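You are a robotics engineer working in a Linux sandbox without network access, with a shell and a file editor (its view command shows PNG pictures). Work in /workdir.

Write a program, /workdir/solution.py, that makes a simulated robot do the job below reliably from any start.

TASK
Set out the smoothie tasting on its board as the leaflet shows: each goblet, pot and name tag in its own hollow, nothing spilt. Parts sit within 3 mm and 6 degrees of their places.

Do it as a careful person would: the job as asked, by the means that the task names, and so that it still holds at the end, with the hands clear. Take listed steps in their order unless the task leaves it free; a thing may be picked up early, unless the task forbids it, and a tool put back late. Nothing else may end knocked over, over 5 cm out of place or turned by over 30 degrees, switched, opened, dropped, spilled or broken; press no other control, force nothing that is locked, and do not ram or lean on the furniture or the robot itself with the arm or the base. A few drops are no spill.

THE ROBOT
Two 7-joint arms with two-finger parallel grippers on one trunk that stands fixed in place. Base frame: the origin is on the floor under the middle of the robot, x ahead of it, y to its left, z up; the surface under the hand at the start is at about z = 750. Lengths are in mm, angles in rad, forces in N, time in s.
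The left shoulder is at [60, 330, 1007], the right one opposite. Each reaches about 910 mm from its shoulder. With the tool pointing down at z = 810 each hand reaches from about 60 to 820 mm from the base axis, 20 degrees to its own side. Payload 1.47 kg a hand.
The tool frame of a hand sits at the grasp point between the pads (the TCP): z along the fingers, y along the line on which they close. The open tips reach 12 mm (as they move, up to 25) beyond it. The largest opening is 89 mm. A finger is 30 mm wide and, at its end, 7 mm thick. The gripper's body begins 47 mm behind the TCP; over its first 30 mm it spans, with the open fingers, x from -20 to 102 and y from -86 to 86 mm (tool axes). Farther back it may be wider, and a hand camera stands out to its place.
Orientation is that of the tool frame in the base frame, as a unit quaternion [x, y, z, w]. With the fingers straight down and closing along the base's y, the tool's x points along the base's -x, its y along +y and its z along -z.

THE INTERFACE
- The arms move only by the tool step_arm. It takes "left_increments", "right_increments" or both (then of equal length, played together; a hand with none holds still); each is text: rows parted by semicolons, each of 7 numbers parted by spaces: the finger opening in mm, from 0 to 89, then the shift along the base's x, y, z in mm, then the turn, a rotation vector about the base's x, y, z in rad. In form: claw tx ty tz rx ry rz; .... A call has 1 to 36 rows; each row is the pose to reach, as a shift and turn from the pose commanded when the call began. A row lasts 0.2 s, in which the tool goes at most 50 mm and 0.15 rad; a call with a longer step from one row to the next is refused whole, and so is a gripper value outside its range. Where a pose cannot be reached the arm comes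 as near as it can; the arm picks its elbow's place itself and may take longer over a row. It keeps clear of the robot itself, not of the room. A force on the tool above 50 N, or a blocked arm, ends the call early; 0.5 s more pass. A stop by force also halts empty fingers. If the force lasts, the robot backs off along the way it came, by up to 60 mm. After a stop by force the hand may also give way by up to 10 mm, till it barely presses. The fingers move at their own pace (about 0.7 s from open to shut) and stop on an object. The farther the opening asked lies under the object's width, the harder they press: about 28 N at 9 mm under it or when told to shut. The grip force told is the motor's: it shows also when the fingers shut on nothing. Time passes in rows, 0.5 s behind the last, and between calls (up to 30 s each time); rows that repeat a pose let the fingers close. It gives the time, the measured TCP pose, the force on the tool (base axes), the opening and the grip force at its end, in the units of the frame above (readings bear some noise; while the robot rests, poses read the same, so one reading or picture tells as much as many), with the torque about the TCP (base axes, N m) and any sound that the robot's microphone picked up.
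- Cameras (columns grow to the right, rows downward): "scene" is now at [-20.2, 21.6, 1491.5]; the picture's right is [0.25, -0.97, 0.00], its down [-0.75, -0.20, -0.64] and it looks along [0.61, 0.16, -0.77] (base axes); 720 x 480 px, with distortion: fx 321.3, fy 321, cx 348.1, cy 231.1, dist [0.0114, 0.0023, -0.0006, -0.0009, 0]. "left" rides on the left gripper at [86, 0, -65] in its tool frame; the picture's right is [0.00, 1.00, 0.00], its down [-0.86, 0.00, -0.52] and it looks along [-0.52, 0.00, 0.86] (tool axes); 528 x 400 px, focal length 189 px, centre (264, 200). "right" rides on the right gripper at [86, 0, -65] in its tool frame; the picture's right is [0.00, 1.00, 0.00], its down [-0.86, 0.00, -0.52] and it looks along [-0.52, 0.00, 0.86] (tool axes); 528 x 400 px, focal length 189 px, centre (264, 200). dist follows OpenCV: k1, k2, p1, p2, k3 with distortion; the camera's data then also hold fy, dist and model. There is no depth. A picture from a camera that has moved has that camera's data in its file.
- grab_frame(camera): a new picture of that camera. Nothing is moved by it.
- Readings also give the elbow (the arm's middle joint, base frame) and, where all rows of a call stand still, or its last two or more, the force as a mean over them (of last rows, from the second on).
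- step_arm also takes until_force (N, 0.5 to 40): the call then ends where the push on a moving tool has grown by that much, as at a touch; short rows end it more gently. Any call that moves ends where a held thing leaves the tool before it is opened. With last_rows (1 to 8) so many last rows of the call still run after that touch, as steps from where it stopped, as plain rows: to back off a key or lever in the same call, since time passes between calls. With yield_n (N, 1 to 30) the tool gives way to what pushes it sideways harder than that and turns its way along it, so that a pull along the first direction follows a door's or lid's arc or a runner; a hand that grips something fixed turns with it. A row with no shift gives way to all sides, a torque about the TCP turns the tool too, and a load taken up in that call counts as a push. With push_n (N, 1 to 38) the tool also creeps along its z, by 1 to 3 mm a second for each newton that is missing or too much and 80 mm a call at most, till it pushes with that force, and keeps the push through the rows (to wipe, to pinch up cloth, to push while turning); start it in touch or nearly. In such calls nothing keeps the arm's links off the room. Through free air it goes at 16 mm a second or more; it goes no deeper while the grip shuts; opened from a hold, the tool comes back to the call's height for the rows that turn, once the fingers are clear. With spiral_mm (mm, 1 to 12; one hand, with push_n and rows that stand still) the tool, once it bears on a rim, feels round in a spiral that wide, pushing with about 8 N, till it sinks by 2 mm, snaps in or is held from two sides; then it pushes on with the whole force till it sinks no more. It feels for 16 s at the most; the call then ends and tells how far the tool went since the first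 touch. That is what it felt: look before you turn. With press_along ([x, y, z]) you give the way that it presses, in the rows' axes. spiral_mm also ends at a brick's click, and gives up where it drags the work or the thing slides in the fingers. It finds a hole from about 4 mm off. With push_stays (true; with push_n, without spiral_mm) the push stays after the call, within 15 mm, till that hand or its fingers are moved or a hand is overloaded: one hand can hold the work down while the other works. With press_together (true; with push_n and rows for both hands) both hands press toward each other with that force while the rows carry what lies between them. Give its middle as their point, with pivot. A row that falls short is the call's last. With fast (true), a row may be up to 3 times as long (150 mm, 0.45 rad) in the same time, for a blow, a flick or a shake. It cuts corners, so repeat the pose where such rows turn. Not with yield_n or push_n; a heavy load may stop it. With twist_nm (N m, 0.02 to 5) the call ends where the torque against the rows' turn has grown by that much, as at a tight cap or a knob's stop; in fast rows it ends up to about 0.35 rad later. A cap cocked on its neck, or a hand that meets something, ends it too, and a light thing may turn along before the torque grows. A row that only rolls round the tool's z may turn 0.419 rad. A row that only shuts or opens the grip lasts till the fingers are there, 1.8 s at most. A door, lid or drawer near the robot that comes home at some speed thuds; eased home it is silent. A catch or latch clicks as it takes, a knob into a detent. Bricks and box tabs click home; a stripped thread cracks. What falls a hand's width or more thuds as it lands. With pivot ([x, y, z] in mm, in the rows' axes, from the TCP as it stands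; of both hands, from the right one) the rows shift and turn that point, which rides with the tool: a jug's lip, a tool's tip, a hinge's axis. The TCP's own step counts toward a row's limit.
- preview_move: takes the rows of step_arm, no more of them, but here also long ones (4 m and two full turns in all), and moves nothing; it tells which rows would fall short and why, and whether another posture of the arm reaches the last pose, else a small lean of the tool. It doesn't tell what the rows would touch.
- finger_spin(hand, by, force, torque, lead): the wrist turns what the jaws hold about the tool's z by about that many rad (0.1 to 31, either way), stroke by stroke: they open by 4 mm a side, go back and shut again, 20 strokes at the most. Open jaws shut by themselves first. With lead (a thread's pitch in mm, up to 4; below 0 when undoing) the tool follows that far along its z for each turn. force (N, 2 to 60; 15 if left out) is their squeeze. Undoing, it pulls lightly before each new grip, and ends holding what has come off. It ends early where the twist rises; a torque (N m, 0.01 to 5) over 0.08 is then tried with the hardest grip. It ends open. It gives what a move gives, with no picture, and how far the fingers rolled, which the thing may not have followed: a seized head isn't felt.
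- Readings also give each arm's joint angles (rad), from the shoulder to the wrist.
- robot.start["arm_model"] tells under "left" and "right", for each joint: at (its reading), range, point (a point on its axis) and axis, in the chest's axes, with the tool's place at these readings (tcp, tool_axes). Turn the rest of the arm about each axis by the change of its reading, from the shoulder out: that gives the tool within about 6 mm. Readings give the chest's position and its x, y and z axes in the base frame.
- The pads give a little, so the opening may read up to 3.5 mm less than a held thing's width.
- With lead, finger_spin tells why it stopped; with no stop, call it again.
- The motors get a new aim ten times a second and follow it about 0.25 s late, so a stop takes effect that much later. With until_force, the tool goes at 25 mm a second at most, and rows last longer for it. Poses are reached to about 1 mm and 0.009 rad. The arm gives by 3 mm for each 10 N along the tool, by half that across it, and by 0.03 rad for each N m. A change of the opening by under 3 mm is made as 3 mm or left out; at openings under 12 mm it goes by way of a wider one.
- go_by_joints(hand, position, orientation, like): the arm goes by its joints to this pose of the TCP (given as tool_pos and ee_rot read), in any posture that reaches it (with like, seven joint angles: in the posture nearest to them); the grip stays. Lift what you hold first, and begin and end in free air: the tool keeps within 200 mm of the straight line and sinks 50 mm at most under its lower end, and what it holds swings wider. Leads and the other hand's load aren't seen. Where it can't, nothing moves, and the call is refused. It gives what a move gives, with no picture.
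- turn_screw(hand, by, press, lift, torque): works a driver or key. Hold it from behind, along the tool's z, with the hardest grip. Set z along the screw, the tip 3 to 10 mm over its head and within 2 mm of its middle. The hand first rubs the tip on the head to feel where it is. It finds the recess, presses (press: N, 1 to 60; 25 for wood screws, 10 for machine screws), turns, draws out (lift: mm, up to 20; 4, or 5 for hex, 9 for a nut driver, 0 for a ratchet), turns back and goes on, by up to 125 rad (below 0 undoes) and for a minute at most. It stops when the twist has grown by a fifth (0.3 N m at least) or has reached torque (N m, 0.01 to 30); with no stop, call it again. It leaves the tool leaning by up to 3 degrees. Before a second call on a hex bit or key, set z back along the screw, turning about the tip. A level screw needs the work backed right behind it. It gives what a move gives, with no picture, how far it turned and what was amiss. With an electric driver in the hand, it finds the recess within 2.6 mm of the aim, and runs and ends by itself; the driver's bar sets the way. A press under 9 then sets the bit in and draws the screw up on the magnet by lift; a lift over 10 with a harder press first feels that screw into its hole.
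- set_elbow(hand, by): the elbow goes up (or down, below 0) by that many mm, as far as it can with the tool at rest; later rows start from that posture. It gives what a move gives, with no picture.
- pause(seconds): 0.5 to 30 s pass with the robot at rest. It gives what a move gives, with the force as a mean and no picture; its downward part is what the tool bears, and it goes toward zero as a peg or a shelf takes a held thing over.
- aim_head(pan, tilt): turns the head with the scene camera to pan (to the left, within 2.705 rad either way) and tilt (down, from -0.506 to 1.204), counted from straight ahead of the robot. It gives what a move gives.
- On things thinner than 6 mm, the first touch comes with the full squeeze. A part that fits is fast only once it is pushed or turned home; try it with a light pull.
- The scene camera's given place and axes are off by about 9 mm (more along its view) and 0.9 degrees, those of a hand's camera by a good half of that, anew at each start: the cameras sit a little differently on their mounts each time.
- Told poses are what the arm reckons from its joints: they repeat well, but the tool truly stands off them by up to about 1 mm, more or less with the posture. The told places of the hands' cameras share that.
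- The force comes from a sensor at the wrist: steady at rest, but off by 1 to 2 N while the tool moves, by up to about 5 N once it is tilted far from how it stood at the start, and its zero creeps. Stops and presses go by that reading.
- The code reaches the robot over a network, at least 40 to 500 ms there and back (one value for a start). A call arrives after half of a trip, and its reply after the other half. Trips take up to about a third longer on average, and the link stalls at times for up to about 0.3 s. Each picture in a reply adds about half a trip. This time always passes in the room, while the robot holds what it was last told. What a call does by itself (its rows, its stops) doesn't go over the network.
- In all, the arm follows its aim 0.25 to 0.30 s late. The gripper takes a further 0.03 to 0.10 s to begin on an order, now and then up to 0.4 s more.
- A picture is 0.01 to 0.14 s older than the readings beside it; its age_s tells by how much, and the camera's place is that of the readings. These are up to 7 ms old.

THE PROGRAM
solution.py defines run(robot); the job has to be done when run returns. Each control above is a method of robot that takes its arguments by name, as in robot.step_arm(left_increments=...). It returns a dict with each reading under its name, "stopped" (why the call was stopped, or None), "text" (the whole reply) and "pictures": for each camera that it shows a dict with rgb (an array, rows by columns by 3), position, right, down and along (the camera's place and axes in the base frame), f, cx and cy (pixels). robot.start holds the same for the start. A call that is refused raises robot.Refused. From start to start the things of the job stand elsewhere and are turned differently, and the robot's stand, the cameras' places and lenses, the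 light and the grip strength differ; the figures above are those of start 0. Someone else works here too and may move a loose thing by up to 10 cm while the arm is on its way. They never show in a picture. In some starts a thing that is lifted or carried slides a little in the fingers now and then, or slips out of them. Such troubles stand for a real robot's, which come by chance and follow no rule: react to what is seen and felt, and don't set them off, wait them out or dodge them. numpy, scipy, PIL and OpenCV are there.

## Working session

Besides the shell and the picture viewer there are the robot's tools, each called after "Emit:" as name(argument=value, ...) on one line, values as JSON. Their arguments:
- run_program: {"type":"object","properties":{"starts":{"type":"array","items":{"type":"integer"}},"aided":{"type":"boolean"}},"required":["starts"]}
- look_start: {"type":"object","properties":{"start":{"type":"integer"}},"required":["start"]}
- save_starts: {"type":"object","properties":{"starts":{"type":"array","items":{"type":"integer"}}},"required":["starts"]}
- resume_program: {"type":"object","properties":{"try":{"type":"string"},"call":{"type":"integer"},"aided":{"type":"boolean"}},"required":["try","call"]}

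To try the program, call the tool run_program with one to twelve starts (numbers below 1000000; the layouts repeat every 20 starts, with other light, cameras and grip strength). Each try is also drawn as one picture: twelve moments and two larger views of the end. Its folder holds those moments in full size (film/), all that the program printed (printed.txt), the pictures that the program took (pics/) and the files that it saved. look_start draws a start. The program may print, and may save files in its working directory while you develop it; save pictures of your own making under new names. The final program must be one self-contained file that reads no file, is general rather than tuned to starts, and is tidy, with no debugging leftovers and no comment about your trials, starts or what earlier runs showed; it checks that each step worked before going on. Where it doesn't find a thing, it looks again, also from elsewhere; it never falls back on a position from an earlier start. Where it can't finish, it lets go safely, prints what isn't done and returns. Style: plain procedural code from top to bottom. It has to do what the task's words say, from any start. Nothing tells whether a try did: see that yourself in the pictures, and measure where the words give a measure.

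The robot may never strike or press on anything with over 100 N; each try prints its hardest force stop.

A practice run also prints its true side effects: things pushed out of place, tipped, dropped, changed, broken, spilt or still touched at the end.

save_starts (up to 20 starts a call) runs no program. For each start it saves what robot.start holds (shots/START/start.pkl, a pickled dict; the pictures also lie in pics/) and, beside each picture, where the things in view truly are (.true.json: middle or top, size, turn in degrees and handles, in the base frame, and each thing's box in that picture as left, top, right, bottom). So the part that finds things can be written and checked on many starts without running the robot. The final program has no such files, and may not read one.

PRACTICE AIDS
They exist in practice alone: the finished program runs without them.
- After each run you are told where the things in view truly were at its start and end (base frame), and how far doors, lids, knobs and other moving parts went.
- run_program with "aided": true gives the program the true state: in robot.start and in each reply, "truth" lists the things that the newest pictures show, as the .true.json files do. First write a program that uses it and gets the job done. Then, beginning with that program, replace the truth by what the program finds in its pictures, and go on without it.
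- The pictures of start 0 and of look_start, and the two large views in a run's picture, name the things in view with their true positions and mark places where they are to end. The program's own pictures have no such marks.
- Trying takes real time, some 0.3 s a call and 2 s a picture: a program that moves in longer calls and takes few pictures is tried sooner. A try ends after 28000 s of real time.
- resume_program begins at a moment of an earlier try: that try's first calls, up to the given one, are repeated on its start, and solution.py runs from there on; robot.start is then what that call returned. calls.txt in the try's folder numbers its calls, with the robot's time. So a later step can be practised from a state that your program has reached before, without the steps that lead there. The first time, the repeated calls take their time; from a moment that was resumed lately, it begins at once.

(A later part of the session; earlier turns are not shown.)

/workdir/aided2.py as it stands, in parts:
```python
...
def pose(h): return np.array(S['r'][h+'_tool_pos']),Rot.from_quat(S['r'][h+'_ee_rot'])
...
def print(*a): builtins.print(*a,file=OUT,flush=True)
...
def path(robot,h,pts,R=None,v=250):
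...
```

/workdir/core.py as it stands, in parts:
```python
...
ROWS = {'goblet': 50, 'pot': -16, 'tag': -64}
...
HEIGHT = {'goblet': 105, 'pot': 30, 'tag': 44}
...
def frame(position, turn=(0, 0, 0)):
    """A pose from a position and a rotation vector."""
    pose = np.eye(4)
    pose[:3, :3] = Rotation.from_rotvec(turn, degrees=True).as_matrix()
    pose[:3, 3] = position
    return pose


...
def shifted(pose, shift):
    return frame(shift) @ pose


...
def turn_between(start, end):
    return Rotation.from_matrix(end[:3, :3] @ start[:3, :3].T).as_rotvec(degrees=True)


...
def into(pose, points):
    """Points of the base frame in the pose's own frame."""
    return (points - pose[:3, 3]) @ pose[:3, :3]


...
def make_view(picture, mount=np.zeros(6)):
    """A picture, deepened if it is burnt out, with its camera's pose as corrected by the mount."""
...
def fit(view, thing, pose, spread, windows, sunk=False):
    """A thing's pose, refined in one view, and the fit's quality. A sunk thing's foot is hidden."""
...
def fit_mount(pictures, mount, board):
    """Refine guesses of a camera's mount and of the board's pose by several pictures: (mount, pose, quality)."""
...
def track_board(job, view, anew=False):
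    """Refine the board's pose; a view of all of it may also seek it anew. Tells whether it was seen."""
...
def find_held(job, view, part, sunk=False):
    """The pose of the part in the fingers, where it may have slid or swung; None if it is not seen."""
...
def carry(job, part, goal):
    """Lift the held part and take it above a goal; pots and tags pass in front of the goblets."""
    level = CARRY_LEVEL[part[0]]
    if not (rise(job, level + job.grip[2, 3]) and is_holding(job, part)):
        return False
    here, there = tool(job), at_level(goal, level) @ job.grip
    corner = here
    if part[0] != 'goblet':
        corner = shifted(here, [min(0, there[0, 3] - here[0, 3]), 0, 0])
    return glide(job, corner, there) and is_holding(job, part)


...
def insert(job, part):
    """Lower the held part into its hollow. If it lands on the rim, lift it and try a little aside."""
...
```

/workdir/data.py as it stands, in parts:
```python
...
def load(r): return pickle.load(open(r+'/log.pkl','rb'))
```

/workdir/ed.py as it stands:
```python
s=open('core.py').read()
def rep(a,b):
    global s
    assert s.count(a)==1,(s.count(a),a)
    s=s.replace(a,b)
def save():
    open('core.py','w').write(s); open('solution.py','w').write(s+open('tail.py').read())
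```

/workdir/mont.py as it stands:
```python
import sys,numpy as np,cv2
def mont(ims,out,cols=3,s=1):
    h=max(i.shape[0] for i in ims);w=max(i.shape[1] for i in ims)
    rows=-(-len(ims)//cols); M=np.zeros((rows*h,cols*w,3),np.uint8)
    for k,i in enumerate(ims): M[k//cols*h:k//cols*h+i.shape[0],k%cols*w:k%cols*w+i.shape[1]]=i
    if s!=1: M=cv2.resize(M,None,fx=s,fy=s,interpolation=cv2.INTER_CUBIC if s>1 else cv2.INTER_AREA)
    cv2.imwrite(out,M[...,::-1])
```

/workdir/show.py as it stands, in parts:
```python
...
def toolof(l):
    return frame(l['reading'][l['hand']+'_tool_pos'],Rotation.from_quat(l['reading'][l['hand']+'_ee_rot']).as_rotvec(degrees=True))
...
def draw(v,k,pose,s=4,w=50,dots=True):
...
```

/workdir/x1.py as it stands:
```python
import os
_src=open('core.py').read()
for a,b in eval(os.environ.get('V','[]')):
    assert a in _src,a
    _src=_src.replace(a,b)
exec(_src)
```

View /workdir/pics/b.png

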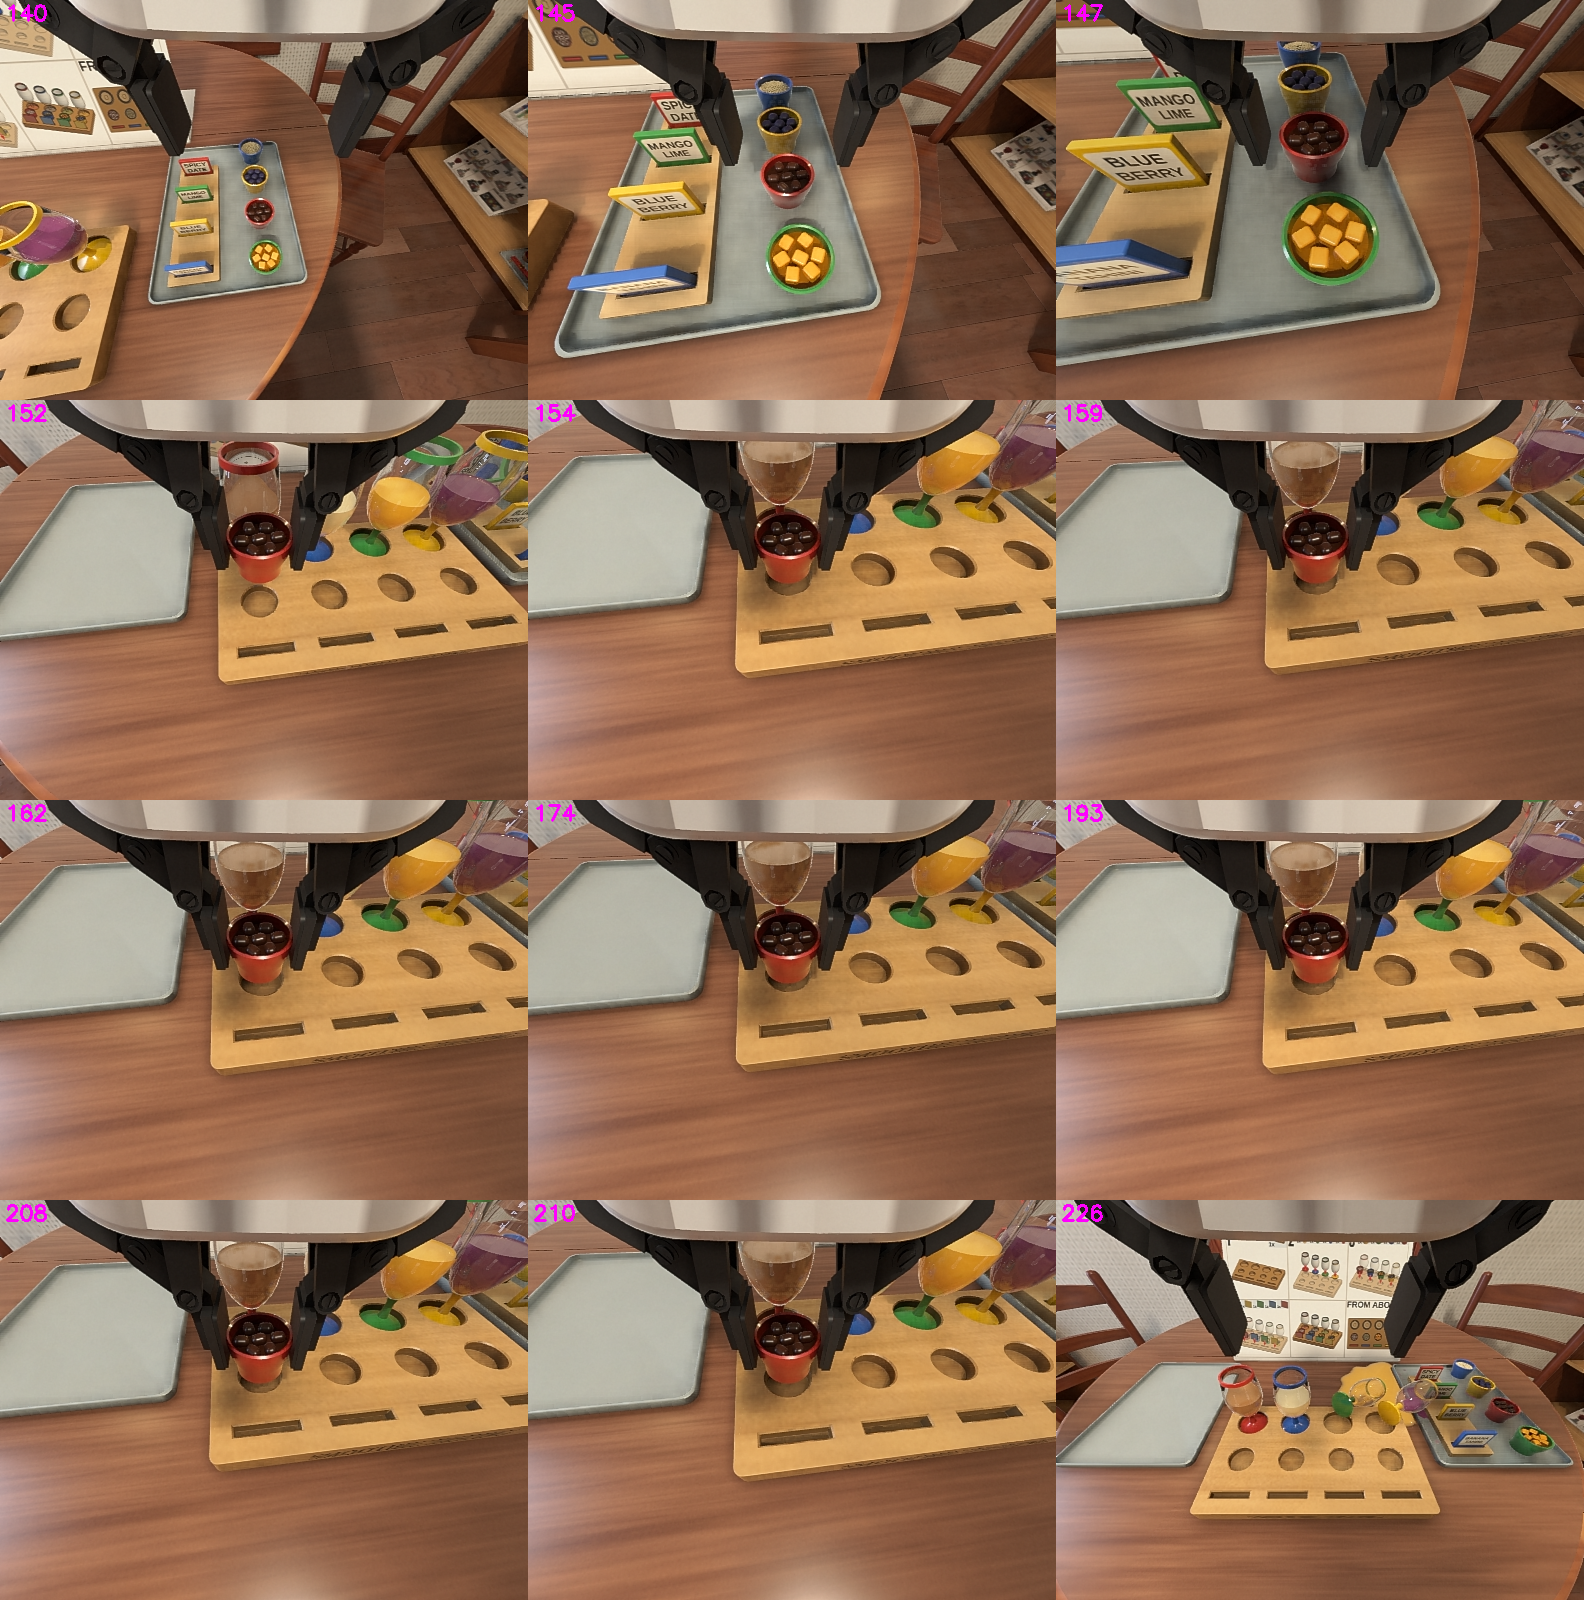

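```bash
cd /workdir; cat > /tmp/e.py <<'E'
import sys; sys.path.insert(0,'/workdir')
from ed import *
rep('''    corner = here
    if part[0] != 'goblet':
        corner = shifted(here, [min(0, there[0, 3] - here[0, 3]), 0, 0])
''','''    near, far = sorted([here, there], key=lambda pose: pose[0, 3])
    corner = here if part[0] == 'goblet' else frame([near[0, 3], far[1, 3], there[2, 3]])
''')
save()
E
python3 /tmp/e.py; cat show.py | head -60; cat rh.py
```

```text
import pickle,sys,numpy as np
from core import *
import core
from mont import mont
def toolof(l):
    return frame(l['reading'][l['hand']+'_tool_pos'],Rotation.from_quat(l['reading'][l['hand']+'_ee_rot']).as_rotvec(degrees=True))
def tpose(l,k):
    t=l['truth'][k]; return frame([*t['centre'][:2],t['centre'][2]-HEIGHT[k[0]]/2],(t['yaw']+90)*UP*(k[0]=='tag'))
def draw(v,k,pose,s=4,w=50,dots=True):
    sh=placed(outline(k[0],into(pose,v.pose[:3,3])),pose); px=project(v,sh[:,0]); e,n,f=find_edges(v,sh,k[1],3)
    c=((px.max(0)+px.min(0))/2).round().astype(int); x0,y0=c[0]-w,c[1]-w
    A=np.float32([[s,0,-x0*s+(s-1)/2],[0,s,-y0*s+(s-1)/2]])
    im=cv2.warpAffine(v.rgb.astype(np.uint8),A,(int(2*w*s),int(2*w*s)),flags=cv2.INTER_CUBIC)
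    if dots:
      for p,q,ok in zip(px,e,f):
        cv2.circle(im,tuple((A@[*p,1]).round().astype(int)),1,(255,0,255),-1)
        if ok: cv2.circle(im,tuple((A@[*q,1]).round().astype(int)),1,(0,255,255),-1)
    return im[::-1,::-1]
if __name__=='__main__':
    ims=[]
    for a in sys.argv[2:]:
        r,ns=a.split(':'); ns=[int(n) for n in ns.split(',')]
        for l in pickle.load(open(f'runs/{r}/log.pkl','rb')):
            if l['n'] in ns:
                if sys.argv[1]=='full': ims.append(l['pic']['rgb'][::-1,::-1]); continue
                w=int(sys.argv[1]); ims.append(draw(make_view(l['pic'],l['mount']),l['part'],tpose(l,l['part']),200/w,w))
    mont(ims,'pics/b.png',3 if sys.argv[1]=='full' else 4)
import os,pickle,sys,glob,numpy as np,importlib
from multiprocessing import Pool
import x1 as C
from types import SimpleNamespace as NS
from show import toolof,tpose
_fit=C.fit; Q=[]
def fit(*a,**k):
    r=_fit(*a,**k); Q.append(r); return r
C.fit=fit
def one(f):
    out=[]; run=f.split('/')[1]
    for l in pickle.load(open(f,'rb')):
        top=l['stack'][-1] if l['stack'] else ''
        if top not in os.environ.get('TOP','line_up').split(',') or l['part'][0] not in sys.argv[1]: continue
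        k=l['part']; b=l['truth']['tasting board']; be=l['board'][:3,3]-[*b['centre'][:2],773]
        if abs(be).max()>5: be*=0
        job=NS(hand=l['hand'],reading=l['reading'],grip=l['grip']); Q.clear()
        p=C.find_held(job,C.make_view(l['pic'],l['mount']),k,top=='insert')
        q=max(x[1] for x in Q)
        e=(p@[0,0,C.HEIGHT[k[0]]/2,1])[:3]-l['truth'][k]['centre']-be if p is not None else np.full(3,99.)
        out.append((q,e,run,l['n'],k,p))
    return out
if __name__=='__main__':
    fs=sorted(sum([glob.glob(f'runs/{a}/log.pkl') for a in sys.argv[2:]],[]))
    with Pool(2) as p: R=sum(p.map(one,fs,1),[])
    pickle.dump(R,open('rh.pkl','wb'))
    for k in C.PARTS:
        X=sorted([r for r in R if r[4]==k],key=lambda r:r[0])
        if not X: continue
        E=np.array([r[1] for r in X if r[5] is not None]); w=max(X,key=lambda r:np.linalg.norm(r[1])%99)
        print(*k,len(X),'q %.2f(%s:%d)'%(X[0][0],X[0][2][9:],X[0][3]),np.percentile([r[0] for r in X],[5,50]).round(2),'bias',E.mean(0).round(1),'sd',E.std(0).round(2),'worst',w[1].round(1),'%s:%d q%.2f'%(w[2][9:],w[3],w[0]))
```

Emit:
run_program(starts=[217], aided=true)

```text
start 217: the program ran to its end; ended at 407 s after 291 calls; force stops 0; side effects: none; picture: runs/021_start217/film.png
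truly, at the start (base frame, mm): tasting board middle [496.0, 69.0, 761.0], turned -90.0 degrees; red-stemmed goblet middle [664.0, 394.0, 806.0], turned -90.0 degrees; date pot middle [574.0, -259.0, 769.0], turned -90.0 degrees; date name tag middle [670.0, -166.0, 776.0], turned -90.0 degrees; blue-stemmed goblet middle [549.0, 304.0, 806.0], turned -90.0 degrees; sesame pot middle [702.0, -259.0, 769.0], turned -90.0 degrees; sesame name tag middle [508.0, -166.0, 776.0], turned -90.0 degrees; green-stemmed goblet middle [664.0, 304.0, 806.0], turned -90.0 degrees; mango pot middle [510.0, -259.0, 769.0], turned -90.0 degrees; mango name tag middle [616.0, -166.0, 776.0], turned -90.0 degrees; yellow-stemmed goblet middle [549.0, 394.0, 806.0], turned -90.0 degrees; berry pot middle [638.0, -259.0, 769.0], turned -90.0 degrees; berry name tag middle [562.0, -166.0, 776.0], turned -90.0 degrees; garnish tray middle [606.0, -211.0, 757.0], turned -90.0 degrees; goblet tray middle [606.0, 349.0, 756.0], turned -90.0 degrees; smoothie tasting leaflet middle [856.0, 69.0, 883.0], turned -90.0 degrees
truly, at the end (base frame, mm): tasting board middle [496.0, 69.0, 761.0], turned -90.0 degrees; red-stemmed goblet middle [547.0, 174.0, 815.0], turned -90.0 degrees; date pot middle [479.0, 174.0, 778.0], turned -89.0 degrees; date name tag middle [432.0, 174.0, 785.0], turned -90.0 degrees; blue-stemmed goblet middle [546.0, 104.0, 815.0], turned -88.0 degrees; sesame pot middle [480.0, 104.0, 778.0], turned -89.0 degrees; sesame name tag middle [432.0, 105.0, 785.0], turned -90.0 degrees; green-stemmed goblet middle [546.0, 34.0, 815.0], turned -90.0 degrees; mango pot middle [480.0, 34.0, 778.0], turned -89.0 degrees; mango name tag middle [432.0, 34.0, 785.0],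 turned -90.0 degrees; yellow-stemmed goblet middle [546.0, -36.0, 815.0], turned -90.0 degrees; berry pot middle [480.0, -36.0, 778.0], turned -90.0 degrees; berry name tag middle [432.0, -36.0, 785.0], turned -90.0 degrees; goblet tray middle [606.0, 349.0, 756.0], turned -90.0 degrees
The tasting is set out.
```

```bash
cd /workdir; grep -A9 "locate \['pick', 'stayed'\] ('pot', 'red')" runs/021_start217/out.txt | tail -9; cat > off.py <<'E'
import sys,json,glob,cv2,numpy as np,pickle
from core import *
from types import SimpleNamespace as NS
def pic(d,n):
    f=glob.glob(f'runs/{d}/pics/{n:03d}_*.png')[0]; j=json.load(open(f[:-3]+'json')); j['rgb']=cv2.imread(f)[...,::-1].copy(); return j
CAM=np.eye(4); a=np.radians(31.0)
L=pickle.load(open('runs/021_start217/log.pkl','rb'))
from show import toolof,draw,mont
l=[l for l in L if l['hand']=='right'][5]; CAM=np.linalg.inv(toolof(l))@make_view(l['pic']).pose
def toolp(p): return make_view(p).pose@np.linalg.inv(CAM)
def rd(T): return {'right_tool_pos':T[:3,3],'right_ee_rot':Rotation.from_matrix(T[:3,:3]).as_quat()}
d='020_start217'
guesses = [np.r_[shift, 0, 0, 0] for shift in [(0, 0, 0), *product((-6, 6), (-6, 6), (-10, 10))]]
mount,board,q=max((fit_mount([pic(d,n) for n in (7,10,12)],g,frame([496,69,773])) for g in guesses),key=lambda f:f[2])
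if __name__=='__main__':
    print(mount.round(1),board[:3,3].round(1),q)
    part=('pot','red'); g0=np.linalg.inv(frame([574,-259,754]))@toolp(pic(d,147))
    job=NS(hand='right',board=board,grip=g0); ims=[]
    for n in (152,154,157,159,162,164,166,168,172,174,177,180,183,185,193,208,210):
        p=pic(d,n); T=toolp(p); job.reading=rd(T); v=make_view(p,mount); pose=find_held(job,v,part); track_board(job,v)
        job.grip=np.linalg.inv(pose)@T; nom=T@np.linalg.inv(g0)
        print(n,'board',(job.board[:3,3]-[496,69,773]).round(1),'nominal',(nom[:3,3]-[480,174,763]).round(1),'fit-nom',(pose[:3,3]-nom[:3,3]).round(1),turn_between(nom,pose).round(1),'q',round(fit(v,part,pose,[3,3,3,3,3,.01],(2,))[1],2))
        if n in(152,154,157,159,174,210): ims+= [draw(v,part,pose,4,50),draw(v,part,nom,4,50)]
    mont(ims,'pics/b.png',4)
E
python3 off.py
```

```text
126 t188    held  rel hollow [0.3, -0.5, 58.9] turn [-0.4, -0.2, 0.1] err [0.5, -0.4, -1.1] 0 q 0.79 w 41.2 F [0.3, 0.0, 0.1]
128 t189    held  rel hollow [0.4, -0.4, 19.6] turn [0.1, -0.2, -0.1] err [0.1, 0.6, -1.4] 0 q 0.72 w 41.2 F [-0.2, -0.1, 0.1]
130 t191    held  rel hollow [0.1, 0.3, 19.9] turn [0.0, 0.4, 0.4] err [-0.1, 0.2, -0.1] 1 q 0.75 w 41.2 F [0.3, -0.3, 0.0]
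131 t194    touch True above home 0.0 [-0.1, 0.1, 0.5]
132 t194    held sunk rel hollow [0.6, 0.4, -3.5] turn [0.6, 2.4, 0.3] err [1.9, 0.3, -3.6] 1 q 0.68 w 41.2 F [-0.1, 0.1, 0.5]
135 t197    locate ['stayed'] ('pot', 'red') True [-0.1, -0.1, -0.3] [1.4]
135 t197 == ok ('pot', 'red') [-1.0, 0.0, 0.0] (0, -89.0)
135 t197    plan ('right', 0, 0, 61.5)
139 t204    locate ['scan'] ('pot', 'blue') True [-0.9, -0.5, 0.2] [1.36]
[-2.8 -2.4 -8.4  0.3 -0.4 -0.4] [495.4  68.8 772.5] 0.9574468085106383
152 board [-0.4 -0.4 -0.5] nominal [ 0.3  1.  59.9] fit-nom [-0.2 -1.9 -1.5] [ 0.2 -0.4  0. ] q 0.77
154 board [-0.3 -0.6 -0.9] nominal [ 0.6  1.6 21.3] fit-nom [ 2.7 -2.3 -6.4] [ 0.4  1.3 -0. ] q 0.75
157 board [-0.2 -0.7 -1.1] nominal [-2.8  1.3 24.1] fit-nom [ 2.2 -2.4 -5.7] [ 0.3  1.2 -0. ] q 0.75
159 board [-0.2 -0.6 -0.9] nominal [-2.7  1.7 25.1] fit-nom [ 2.1 -2.3 -5.6] [0.3 1.3 0. ] q 0.74
162 board [-0.2 -0.5 -0.9] nominal [-2.4  2.4 27.1] fit-nom [ 2.7 -2.2 -6.3] [0.4 1.5 0. ] q 0.75
164 board [-0.4 -0.6 -1. ] nominal [ 1.   1.  20.4] fit-nom [ 1.8 -2.4 -5.3] [0.2 1.3 0. ] q 0.74
166 board [-0.3 -0.3 -1.1] nominal [-0.5  2.2 21.2] fit-nom [ 1.7 -2.5 -5.2] [0.  1.2 0. ] q 0.75
168 board [-0.1 -0.5 -1.1] nominal [-2.7  1.5 24.6] fit-nom [ 2.  -2.5 -5.4] [0.2 1.3 0. ] q 0.74
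172 board [-0.4 -0.7 -1.1] nominal [-3.1  1.5 26.2] fit-nom [ 2.1 -2.4 -5.4] [0.2 1.3 0. ] q 0.75
174 board [-0.3 -0.6 -0.9] nominal [-4.2  1.8 23.6] fit-nom [ 2.1 -2.3 -5.4] [0.3 1.2 0. ] q 0.75
177 board [-0.3 -0.6 -1. ] nominal [-3.8  1.4 25. ] fit-nom [ 2.  -2.3 -5.3] [0.4 1.3 0. ] q 0.75
180 board [-0.2 -0.6 -1. ] nominal [-0.6  2.  24.2] fit-nom [ 2.2 -2.3 -5.5] [0.4 1.4 0. ] q 0.75
183 board [-0.3 -0.6 -0.9] nominal [-0.7  1.4 24.8] fit-nom [-0.4 -1.8 -1.4] [ 0.6 -0.1  0. ] q 0.74
185 board [-0.4 -0.5 -0.9] nominal [-2.9  1.1 25.4] fit-nom [-0.5 -1.7 -1.2] [ 0.7 -0.2  0. ] q 0.77
193 board [-0.3 -0.7 -0.9] nominal [-3.6 -0.1 26.5] fit-nom [-0.5 -1.8 -1.3] [ 0.5 -0.3  0. ] q 0.75
208 board [-0.2 -0.6 -1. ] nominal [-5.3  1.8 27. ] fit-nom [-0.5 -1.5 -1.2] [ 0.8 -0.3  0. ] q 0.74
210 board [-0.4 -0.6 -1.1] nominal [ 2.9  0.9 20. ] fit-nom [-0.5 -1.9 -1.5] [ 0.3 -0.1 -0. ] q 0.72
```

View /workdir/pics/b.png

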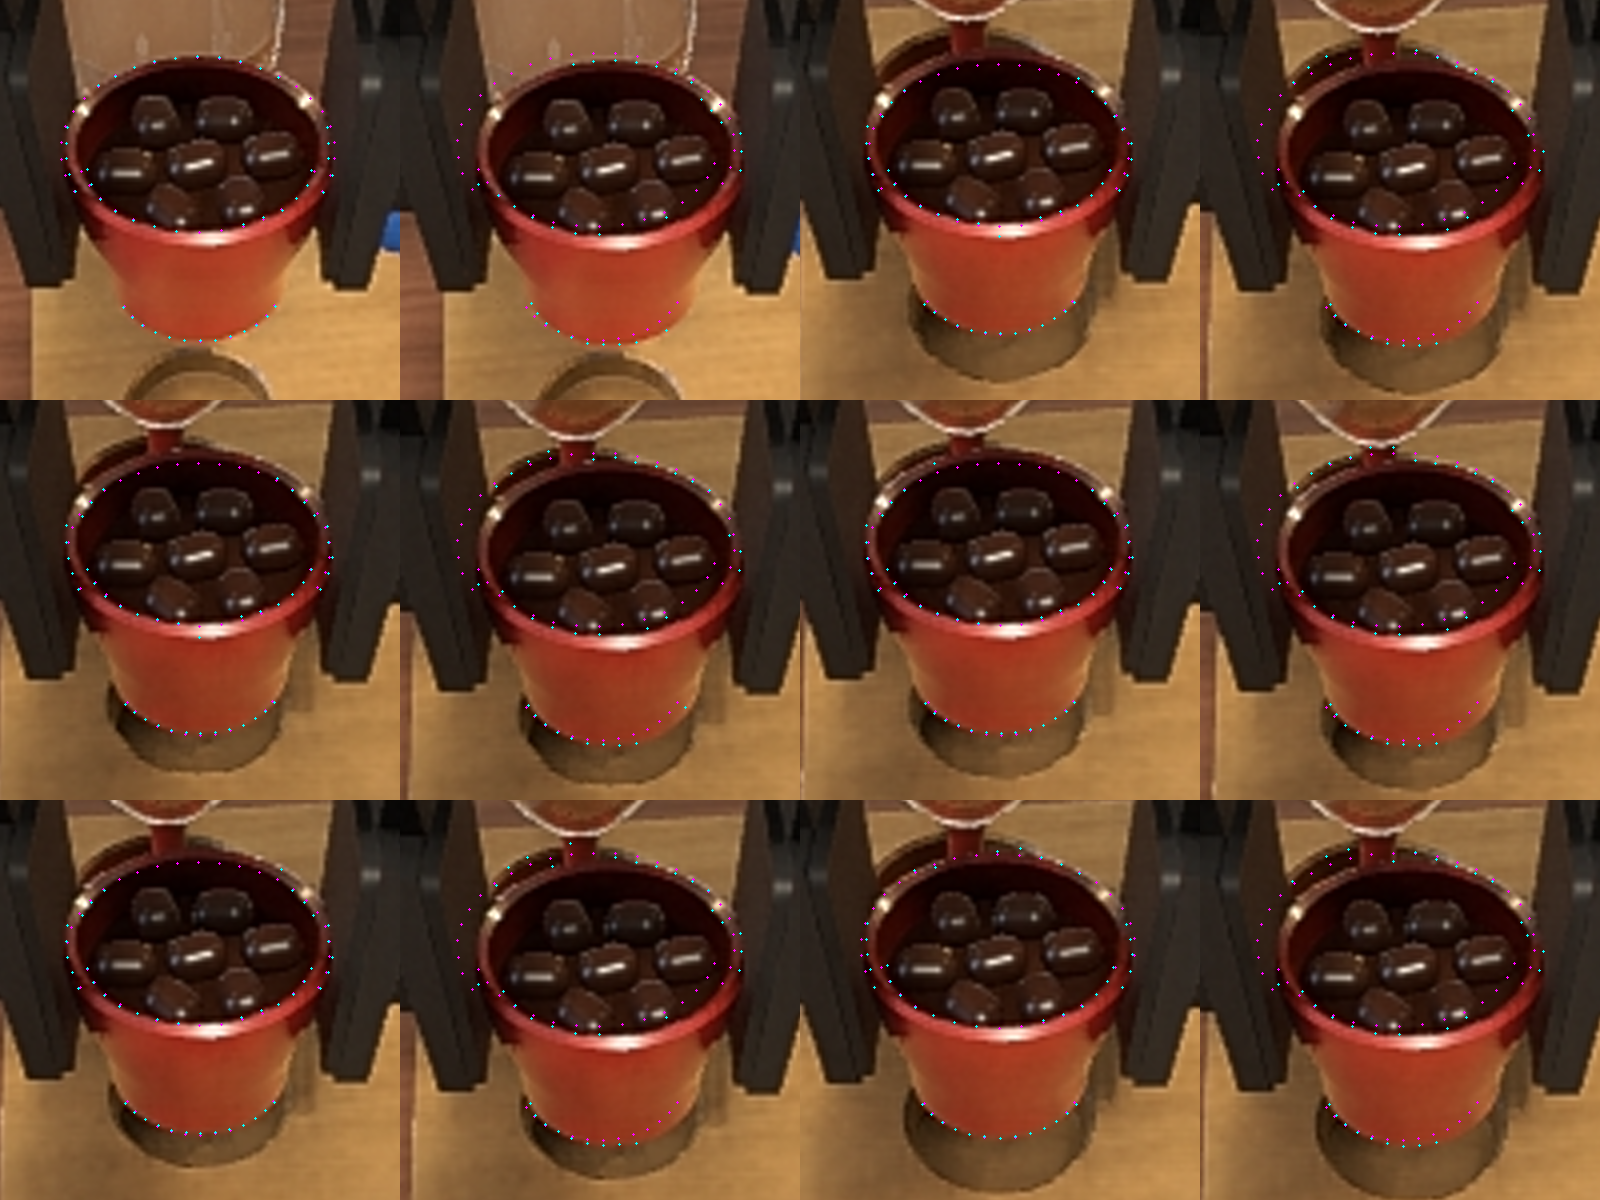

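```bash
cd /workdir; cat > sl.py <<'E'
import pickle,glob,sys,numpy as np,re
from core import *
from show import toolof
first={k:[] for k in ROWS}; later={k:[] for k in ROWS}
for f in sorted(sum([glob.glob(f'runs/{a}/log.pkl') for a in sys.argv[1:]],[])):
    L=pickle.load(open(f,'rb')); prev=None
    for l in L:
        if l['stack'][-1:]!=['line_up']:
            if l['stack'][-1:]!=['insert']: prev=None
            continue
        k=l['part']; t=l['truth'][k]; T=toolof(l); c=into(T,np.array(t['centre']))
        if prev is None:
            e=c-(np.linalg.inv(l['grip'])@[0,0,HEIGHT[k[0]]/2,1])[:3]; first[k[0]].append(e)
            if abs(e).max()>2.6 or t['tilt']>2: print('first',f[5:17],l['n'],k,e.round(1),t['tilt'])
        else:
            e=c-prev; later[k[0]].append(e)
            if abs(e).max()>1.6: print('later',f[5:17],l['n'],k,e.round(1),t['tilt'])
        prev=c
for k in ROWS: print(k,len(first[k]),np.median(first[k],0).round(2),np.std(first[k],0).round(2),len(later[k]),np.std(later[k],0).round(2))
E
python3 sl.py '014*' '015*' '017*' '018*'; grep -h 'touch True' runs/01[4578]*/out.txt | awk '{print $(NF-3)}' | python3 -c "
import sys,numpy as np
a=np.array([float(x) for x in sys.stdin]); print(len(a),np.percentile(a,[0,1,10,50,90,98,100]))"; grep -h -B1 '!! touch' runs/01[34578]*/out.txt | cut -c1-150
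```

```text
first 014_start141 59 ('goblet', 'blue') [ 0.7 -1.4  9.8] 6
first 014_start145 159 ('pot', 'blue') [2.8 0.1 0.2] 0
first 014_start145 207 ('pot', 'yellow') [2.8 0.6 0.6] 0
first 014_start156 36 ('goblet', 'red') [2.9 0.5 0.9] 0
first 014_start156 103 ('goblet', 'yellow') [ 3.   0.1 -0.4] 0
first 014_start157 36 ('goblet', 'red') [ 2.7 -0.1 -0.1] 0
first 014_start157 83 ('goblet', 'green') [-0.9 -0.1  1.8] 3
first 014_start157 256 ('tag', 'red') [-0.8 -0.6  3. ] 0
first 015_start161 36 ('goblet', 'red') [ 0.7 -0.3  2.1] 3
first 015_start161 265 ('tag', 'green') [-0.1  0.6  4.7] 0
first 015_start162 99 ('goblet', 'yellow') [ 0.9 -0.4  2.5] 4
later 015_start166 220 ('tag', 'red') [ 1.  -0.9  1.9] 1
later 015_start166 243 ('tag', 'blue') [-0.1  0.2 -1.6] 0
first 015_start171 277 ('tag', 'red') [-0.3  0.3  5.8] 0
later 017_start149 220 ('tag', 'red') [-0.4  0.3  2.7] 0
first 017_start160 242 ('tag', 'blue') [-0.8 -0.2  3. ] 0
first 017_start189 216 ('tag', 'red') [ 1.  -0.6  4.4] 0
first 017_start198 36 ('goblet', 'red') [-0.8  0.4 16.2] 2
first 017_start198 216 ('tag', 'red') [ 0.6 -0.3  4.2] 0
later 017_start198 218 ('tag', 'red') [0.1 0.3 3.2] 0
first 017_start199 128 ('pot', 'red') [-0.4  0.5 -2.9] 1
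first 018_start165 231 ('tag', 'red') [ 0.5 -0.9  5.2] 0
first 018_start172 224 ('tag', 'red') [ 0.1 -0.3  6.5] 0
later 018_start174 235 ('tag', 'red') [0.1 0.1 1.6] 0
goblet 184 [ 0.36 -0.04  0.6 ] [0.88 0.39 1.52] 336 [0.43 0.45 0.51]
pot 184 [-0.13 -0.2  -0.15] [0.89 0.48 0.59] 350 [0.45 0.45 0.48]
tag 184 [-0.06 -0.2  -0.09] [0.69 0.46 1.19] 328 [0.47 0.47 0.55]
558 [-1.3  -0.8  -0.43  0.3   1.1   1.6   8.8 ]
207 t259    held  rel hollow [0.5, -0.1, 19.8] turn [-0.3, -0.1, -0.4] err [-1.8, 0.0, 1.8] 0 q 0.67 w 41.6 F [-0.3, -0.2, -0.4]
208 t262 !! touch True above home 9.7 [-1.0, -0.6, 0.0]
210 t263    held  rel hollow [0.3, -0.5, 21.8] turn [-0.3, -0.1, -0.4] err [-2.0, -0.4, 0.8] 0 q 0.71 w 41.6 F [-0.7, -0.7, -0.7]
211 t265 !! touch True above home 9.6 [-1.0, -0.4, -0.2]
--
301 t444    held  rel hollow [0.3, -0.4, 20.3] turn [0.2, 0.3, 0.3] err [0.3, 0.6, 0.3] 0 q 0.98 w 45.9 F [0.3, 0.6, -0.2]
302 t447 !! touch True above home 3.8 [0.1, 0.6, 0.1]
--
205 t267    held  rel hollow [0.7, 0.0, 20.0] turn [-0.1, -0.2, -0.3] err [-1.7, 0.1, 1.1] 1 q 0.84 w 41.7 F [0.0, 0.0, -0.1]
206 t270 !! touch True above home 9.0 [-0.2, -0.1, -0.6]
--
182 t228    held  rel hollow [-0.4, 0.1, 20.3] turn [0.5, 0.3, -0.1] err [-1.3, -0.0, 1.3] 1 q 0.71 w 41.6 F [0.0, 0.0, -0.5]
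183 t230 !! touch True above home 9.5 [-0.1, -0.2, -0.3]
185 t231    held  rel hollow [0.3, -0.4, 22.5] turn [0.2, 0.2, -0.1] err [-1.6, -0.4, 1.5] 1 q 0.73 w 41.6 F [-0.2, -0.1, -0.7]
186 t234 !! touch True above home 10.0 [-0.4, -0.4, -0.6]
--
180 t230    held  rel hollow [0.3, 0.5, 21.0] turn [0.4, -0.2, 0.0] err [-0.8, 1.4, 2.1] 1 q 0.86 w 41.7 F [-0.1, 0.1, -0.7]
181 t232 !! touch True above home 9.9 [0.0, -0.2, -0.3]
183 t233    held  rel hollow [0.3, 0.3, 24.3] turn [0.4, -0.2, -0.0] err [-0.7, 1.2, 2.3] 1 q 0.88 w 41.7 F [0.3, -0.2, 0.0]
184 t235 !! touch True above home 10.3 [0.3, 0.5, -0.2]
--
224 t317    held  rel hollow [-0.9, -0.4, 19.8] turn [0.3, 0.4, -0.1] err [0.9, 0.3, -1.2] 0 q 0.99 w 46.0 F [0.3, -0.4, 0.0]
225 t320 !! touch True above home 8.8 [1.1, -0.5, 0.5]
--
149 t204    held  rel hollow [0.4, 0.6, 19.3] turn [-0.1, 0.1, 0.3] err [0.6, -0.3, -0.6] 0 q 0.85 w 41.6 F [0.2, 0.4, -0.4]
150 t206 !! touch True above home 7.6 [0.0, 0.3, -0.2]
--
59 t90    held  rel hollow [0.2, 0.2, 20.4] turn [-0.1, -0.2, 0.5] err [-0.0, 1.3, -0.1] 1 q 0.66 w 50.7 F [0.2, 0.1, -1.0]
60 t93 !! touch True above home 8.4 [0.2, 0.2, -1.4]
--
218 t338    held  rel hollow [-0.1, 0.7, 19.7] turn [0.1, -0.2, 0.5] err [0.8, 0.0, -0.3] 0 q 0.99 w 46.0 F [1.0, 0.1, 0.5]
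219 t341 !! touch True above home 8.3 [1.0, -0.2, 0.3]
--
63 t92    held  rel hollow [0.6, 0.2, 19.8] turn [-0.1, -0.2, 0.1] err [0.5, 1.3, 0.3] 0 q 0.72 w 50.8 F [0.1, 0.2, -1.1]
64 t95 !! touch True above home 7.7 [-0.7, 0.4, -1.2]
--
247 t332    held  rel hollow [-0.4, 0.6, 20.1] turn [0.1, 0.2, -0.2] err [-0.4, 0.4, 0.1] 0 q 1.0 w 46.0 F [0.1, -0.1, 0.7]
248 t335 !! touch True above home 7.9 [0.1, -0.2, 0.8]
--
159 t283    held  rel hollow [0.6, -0.1, 19.1] turn [-0.3, -0.4, -0.2] err [-0.4, 0.5, 0.1] 2 q 0.79 w 41.2 F [-0.8, -0.4, -0.4]
160 t286 !! touch True above home 8.4 [-0.9, 0.3, -0.5]
```

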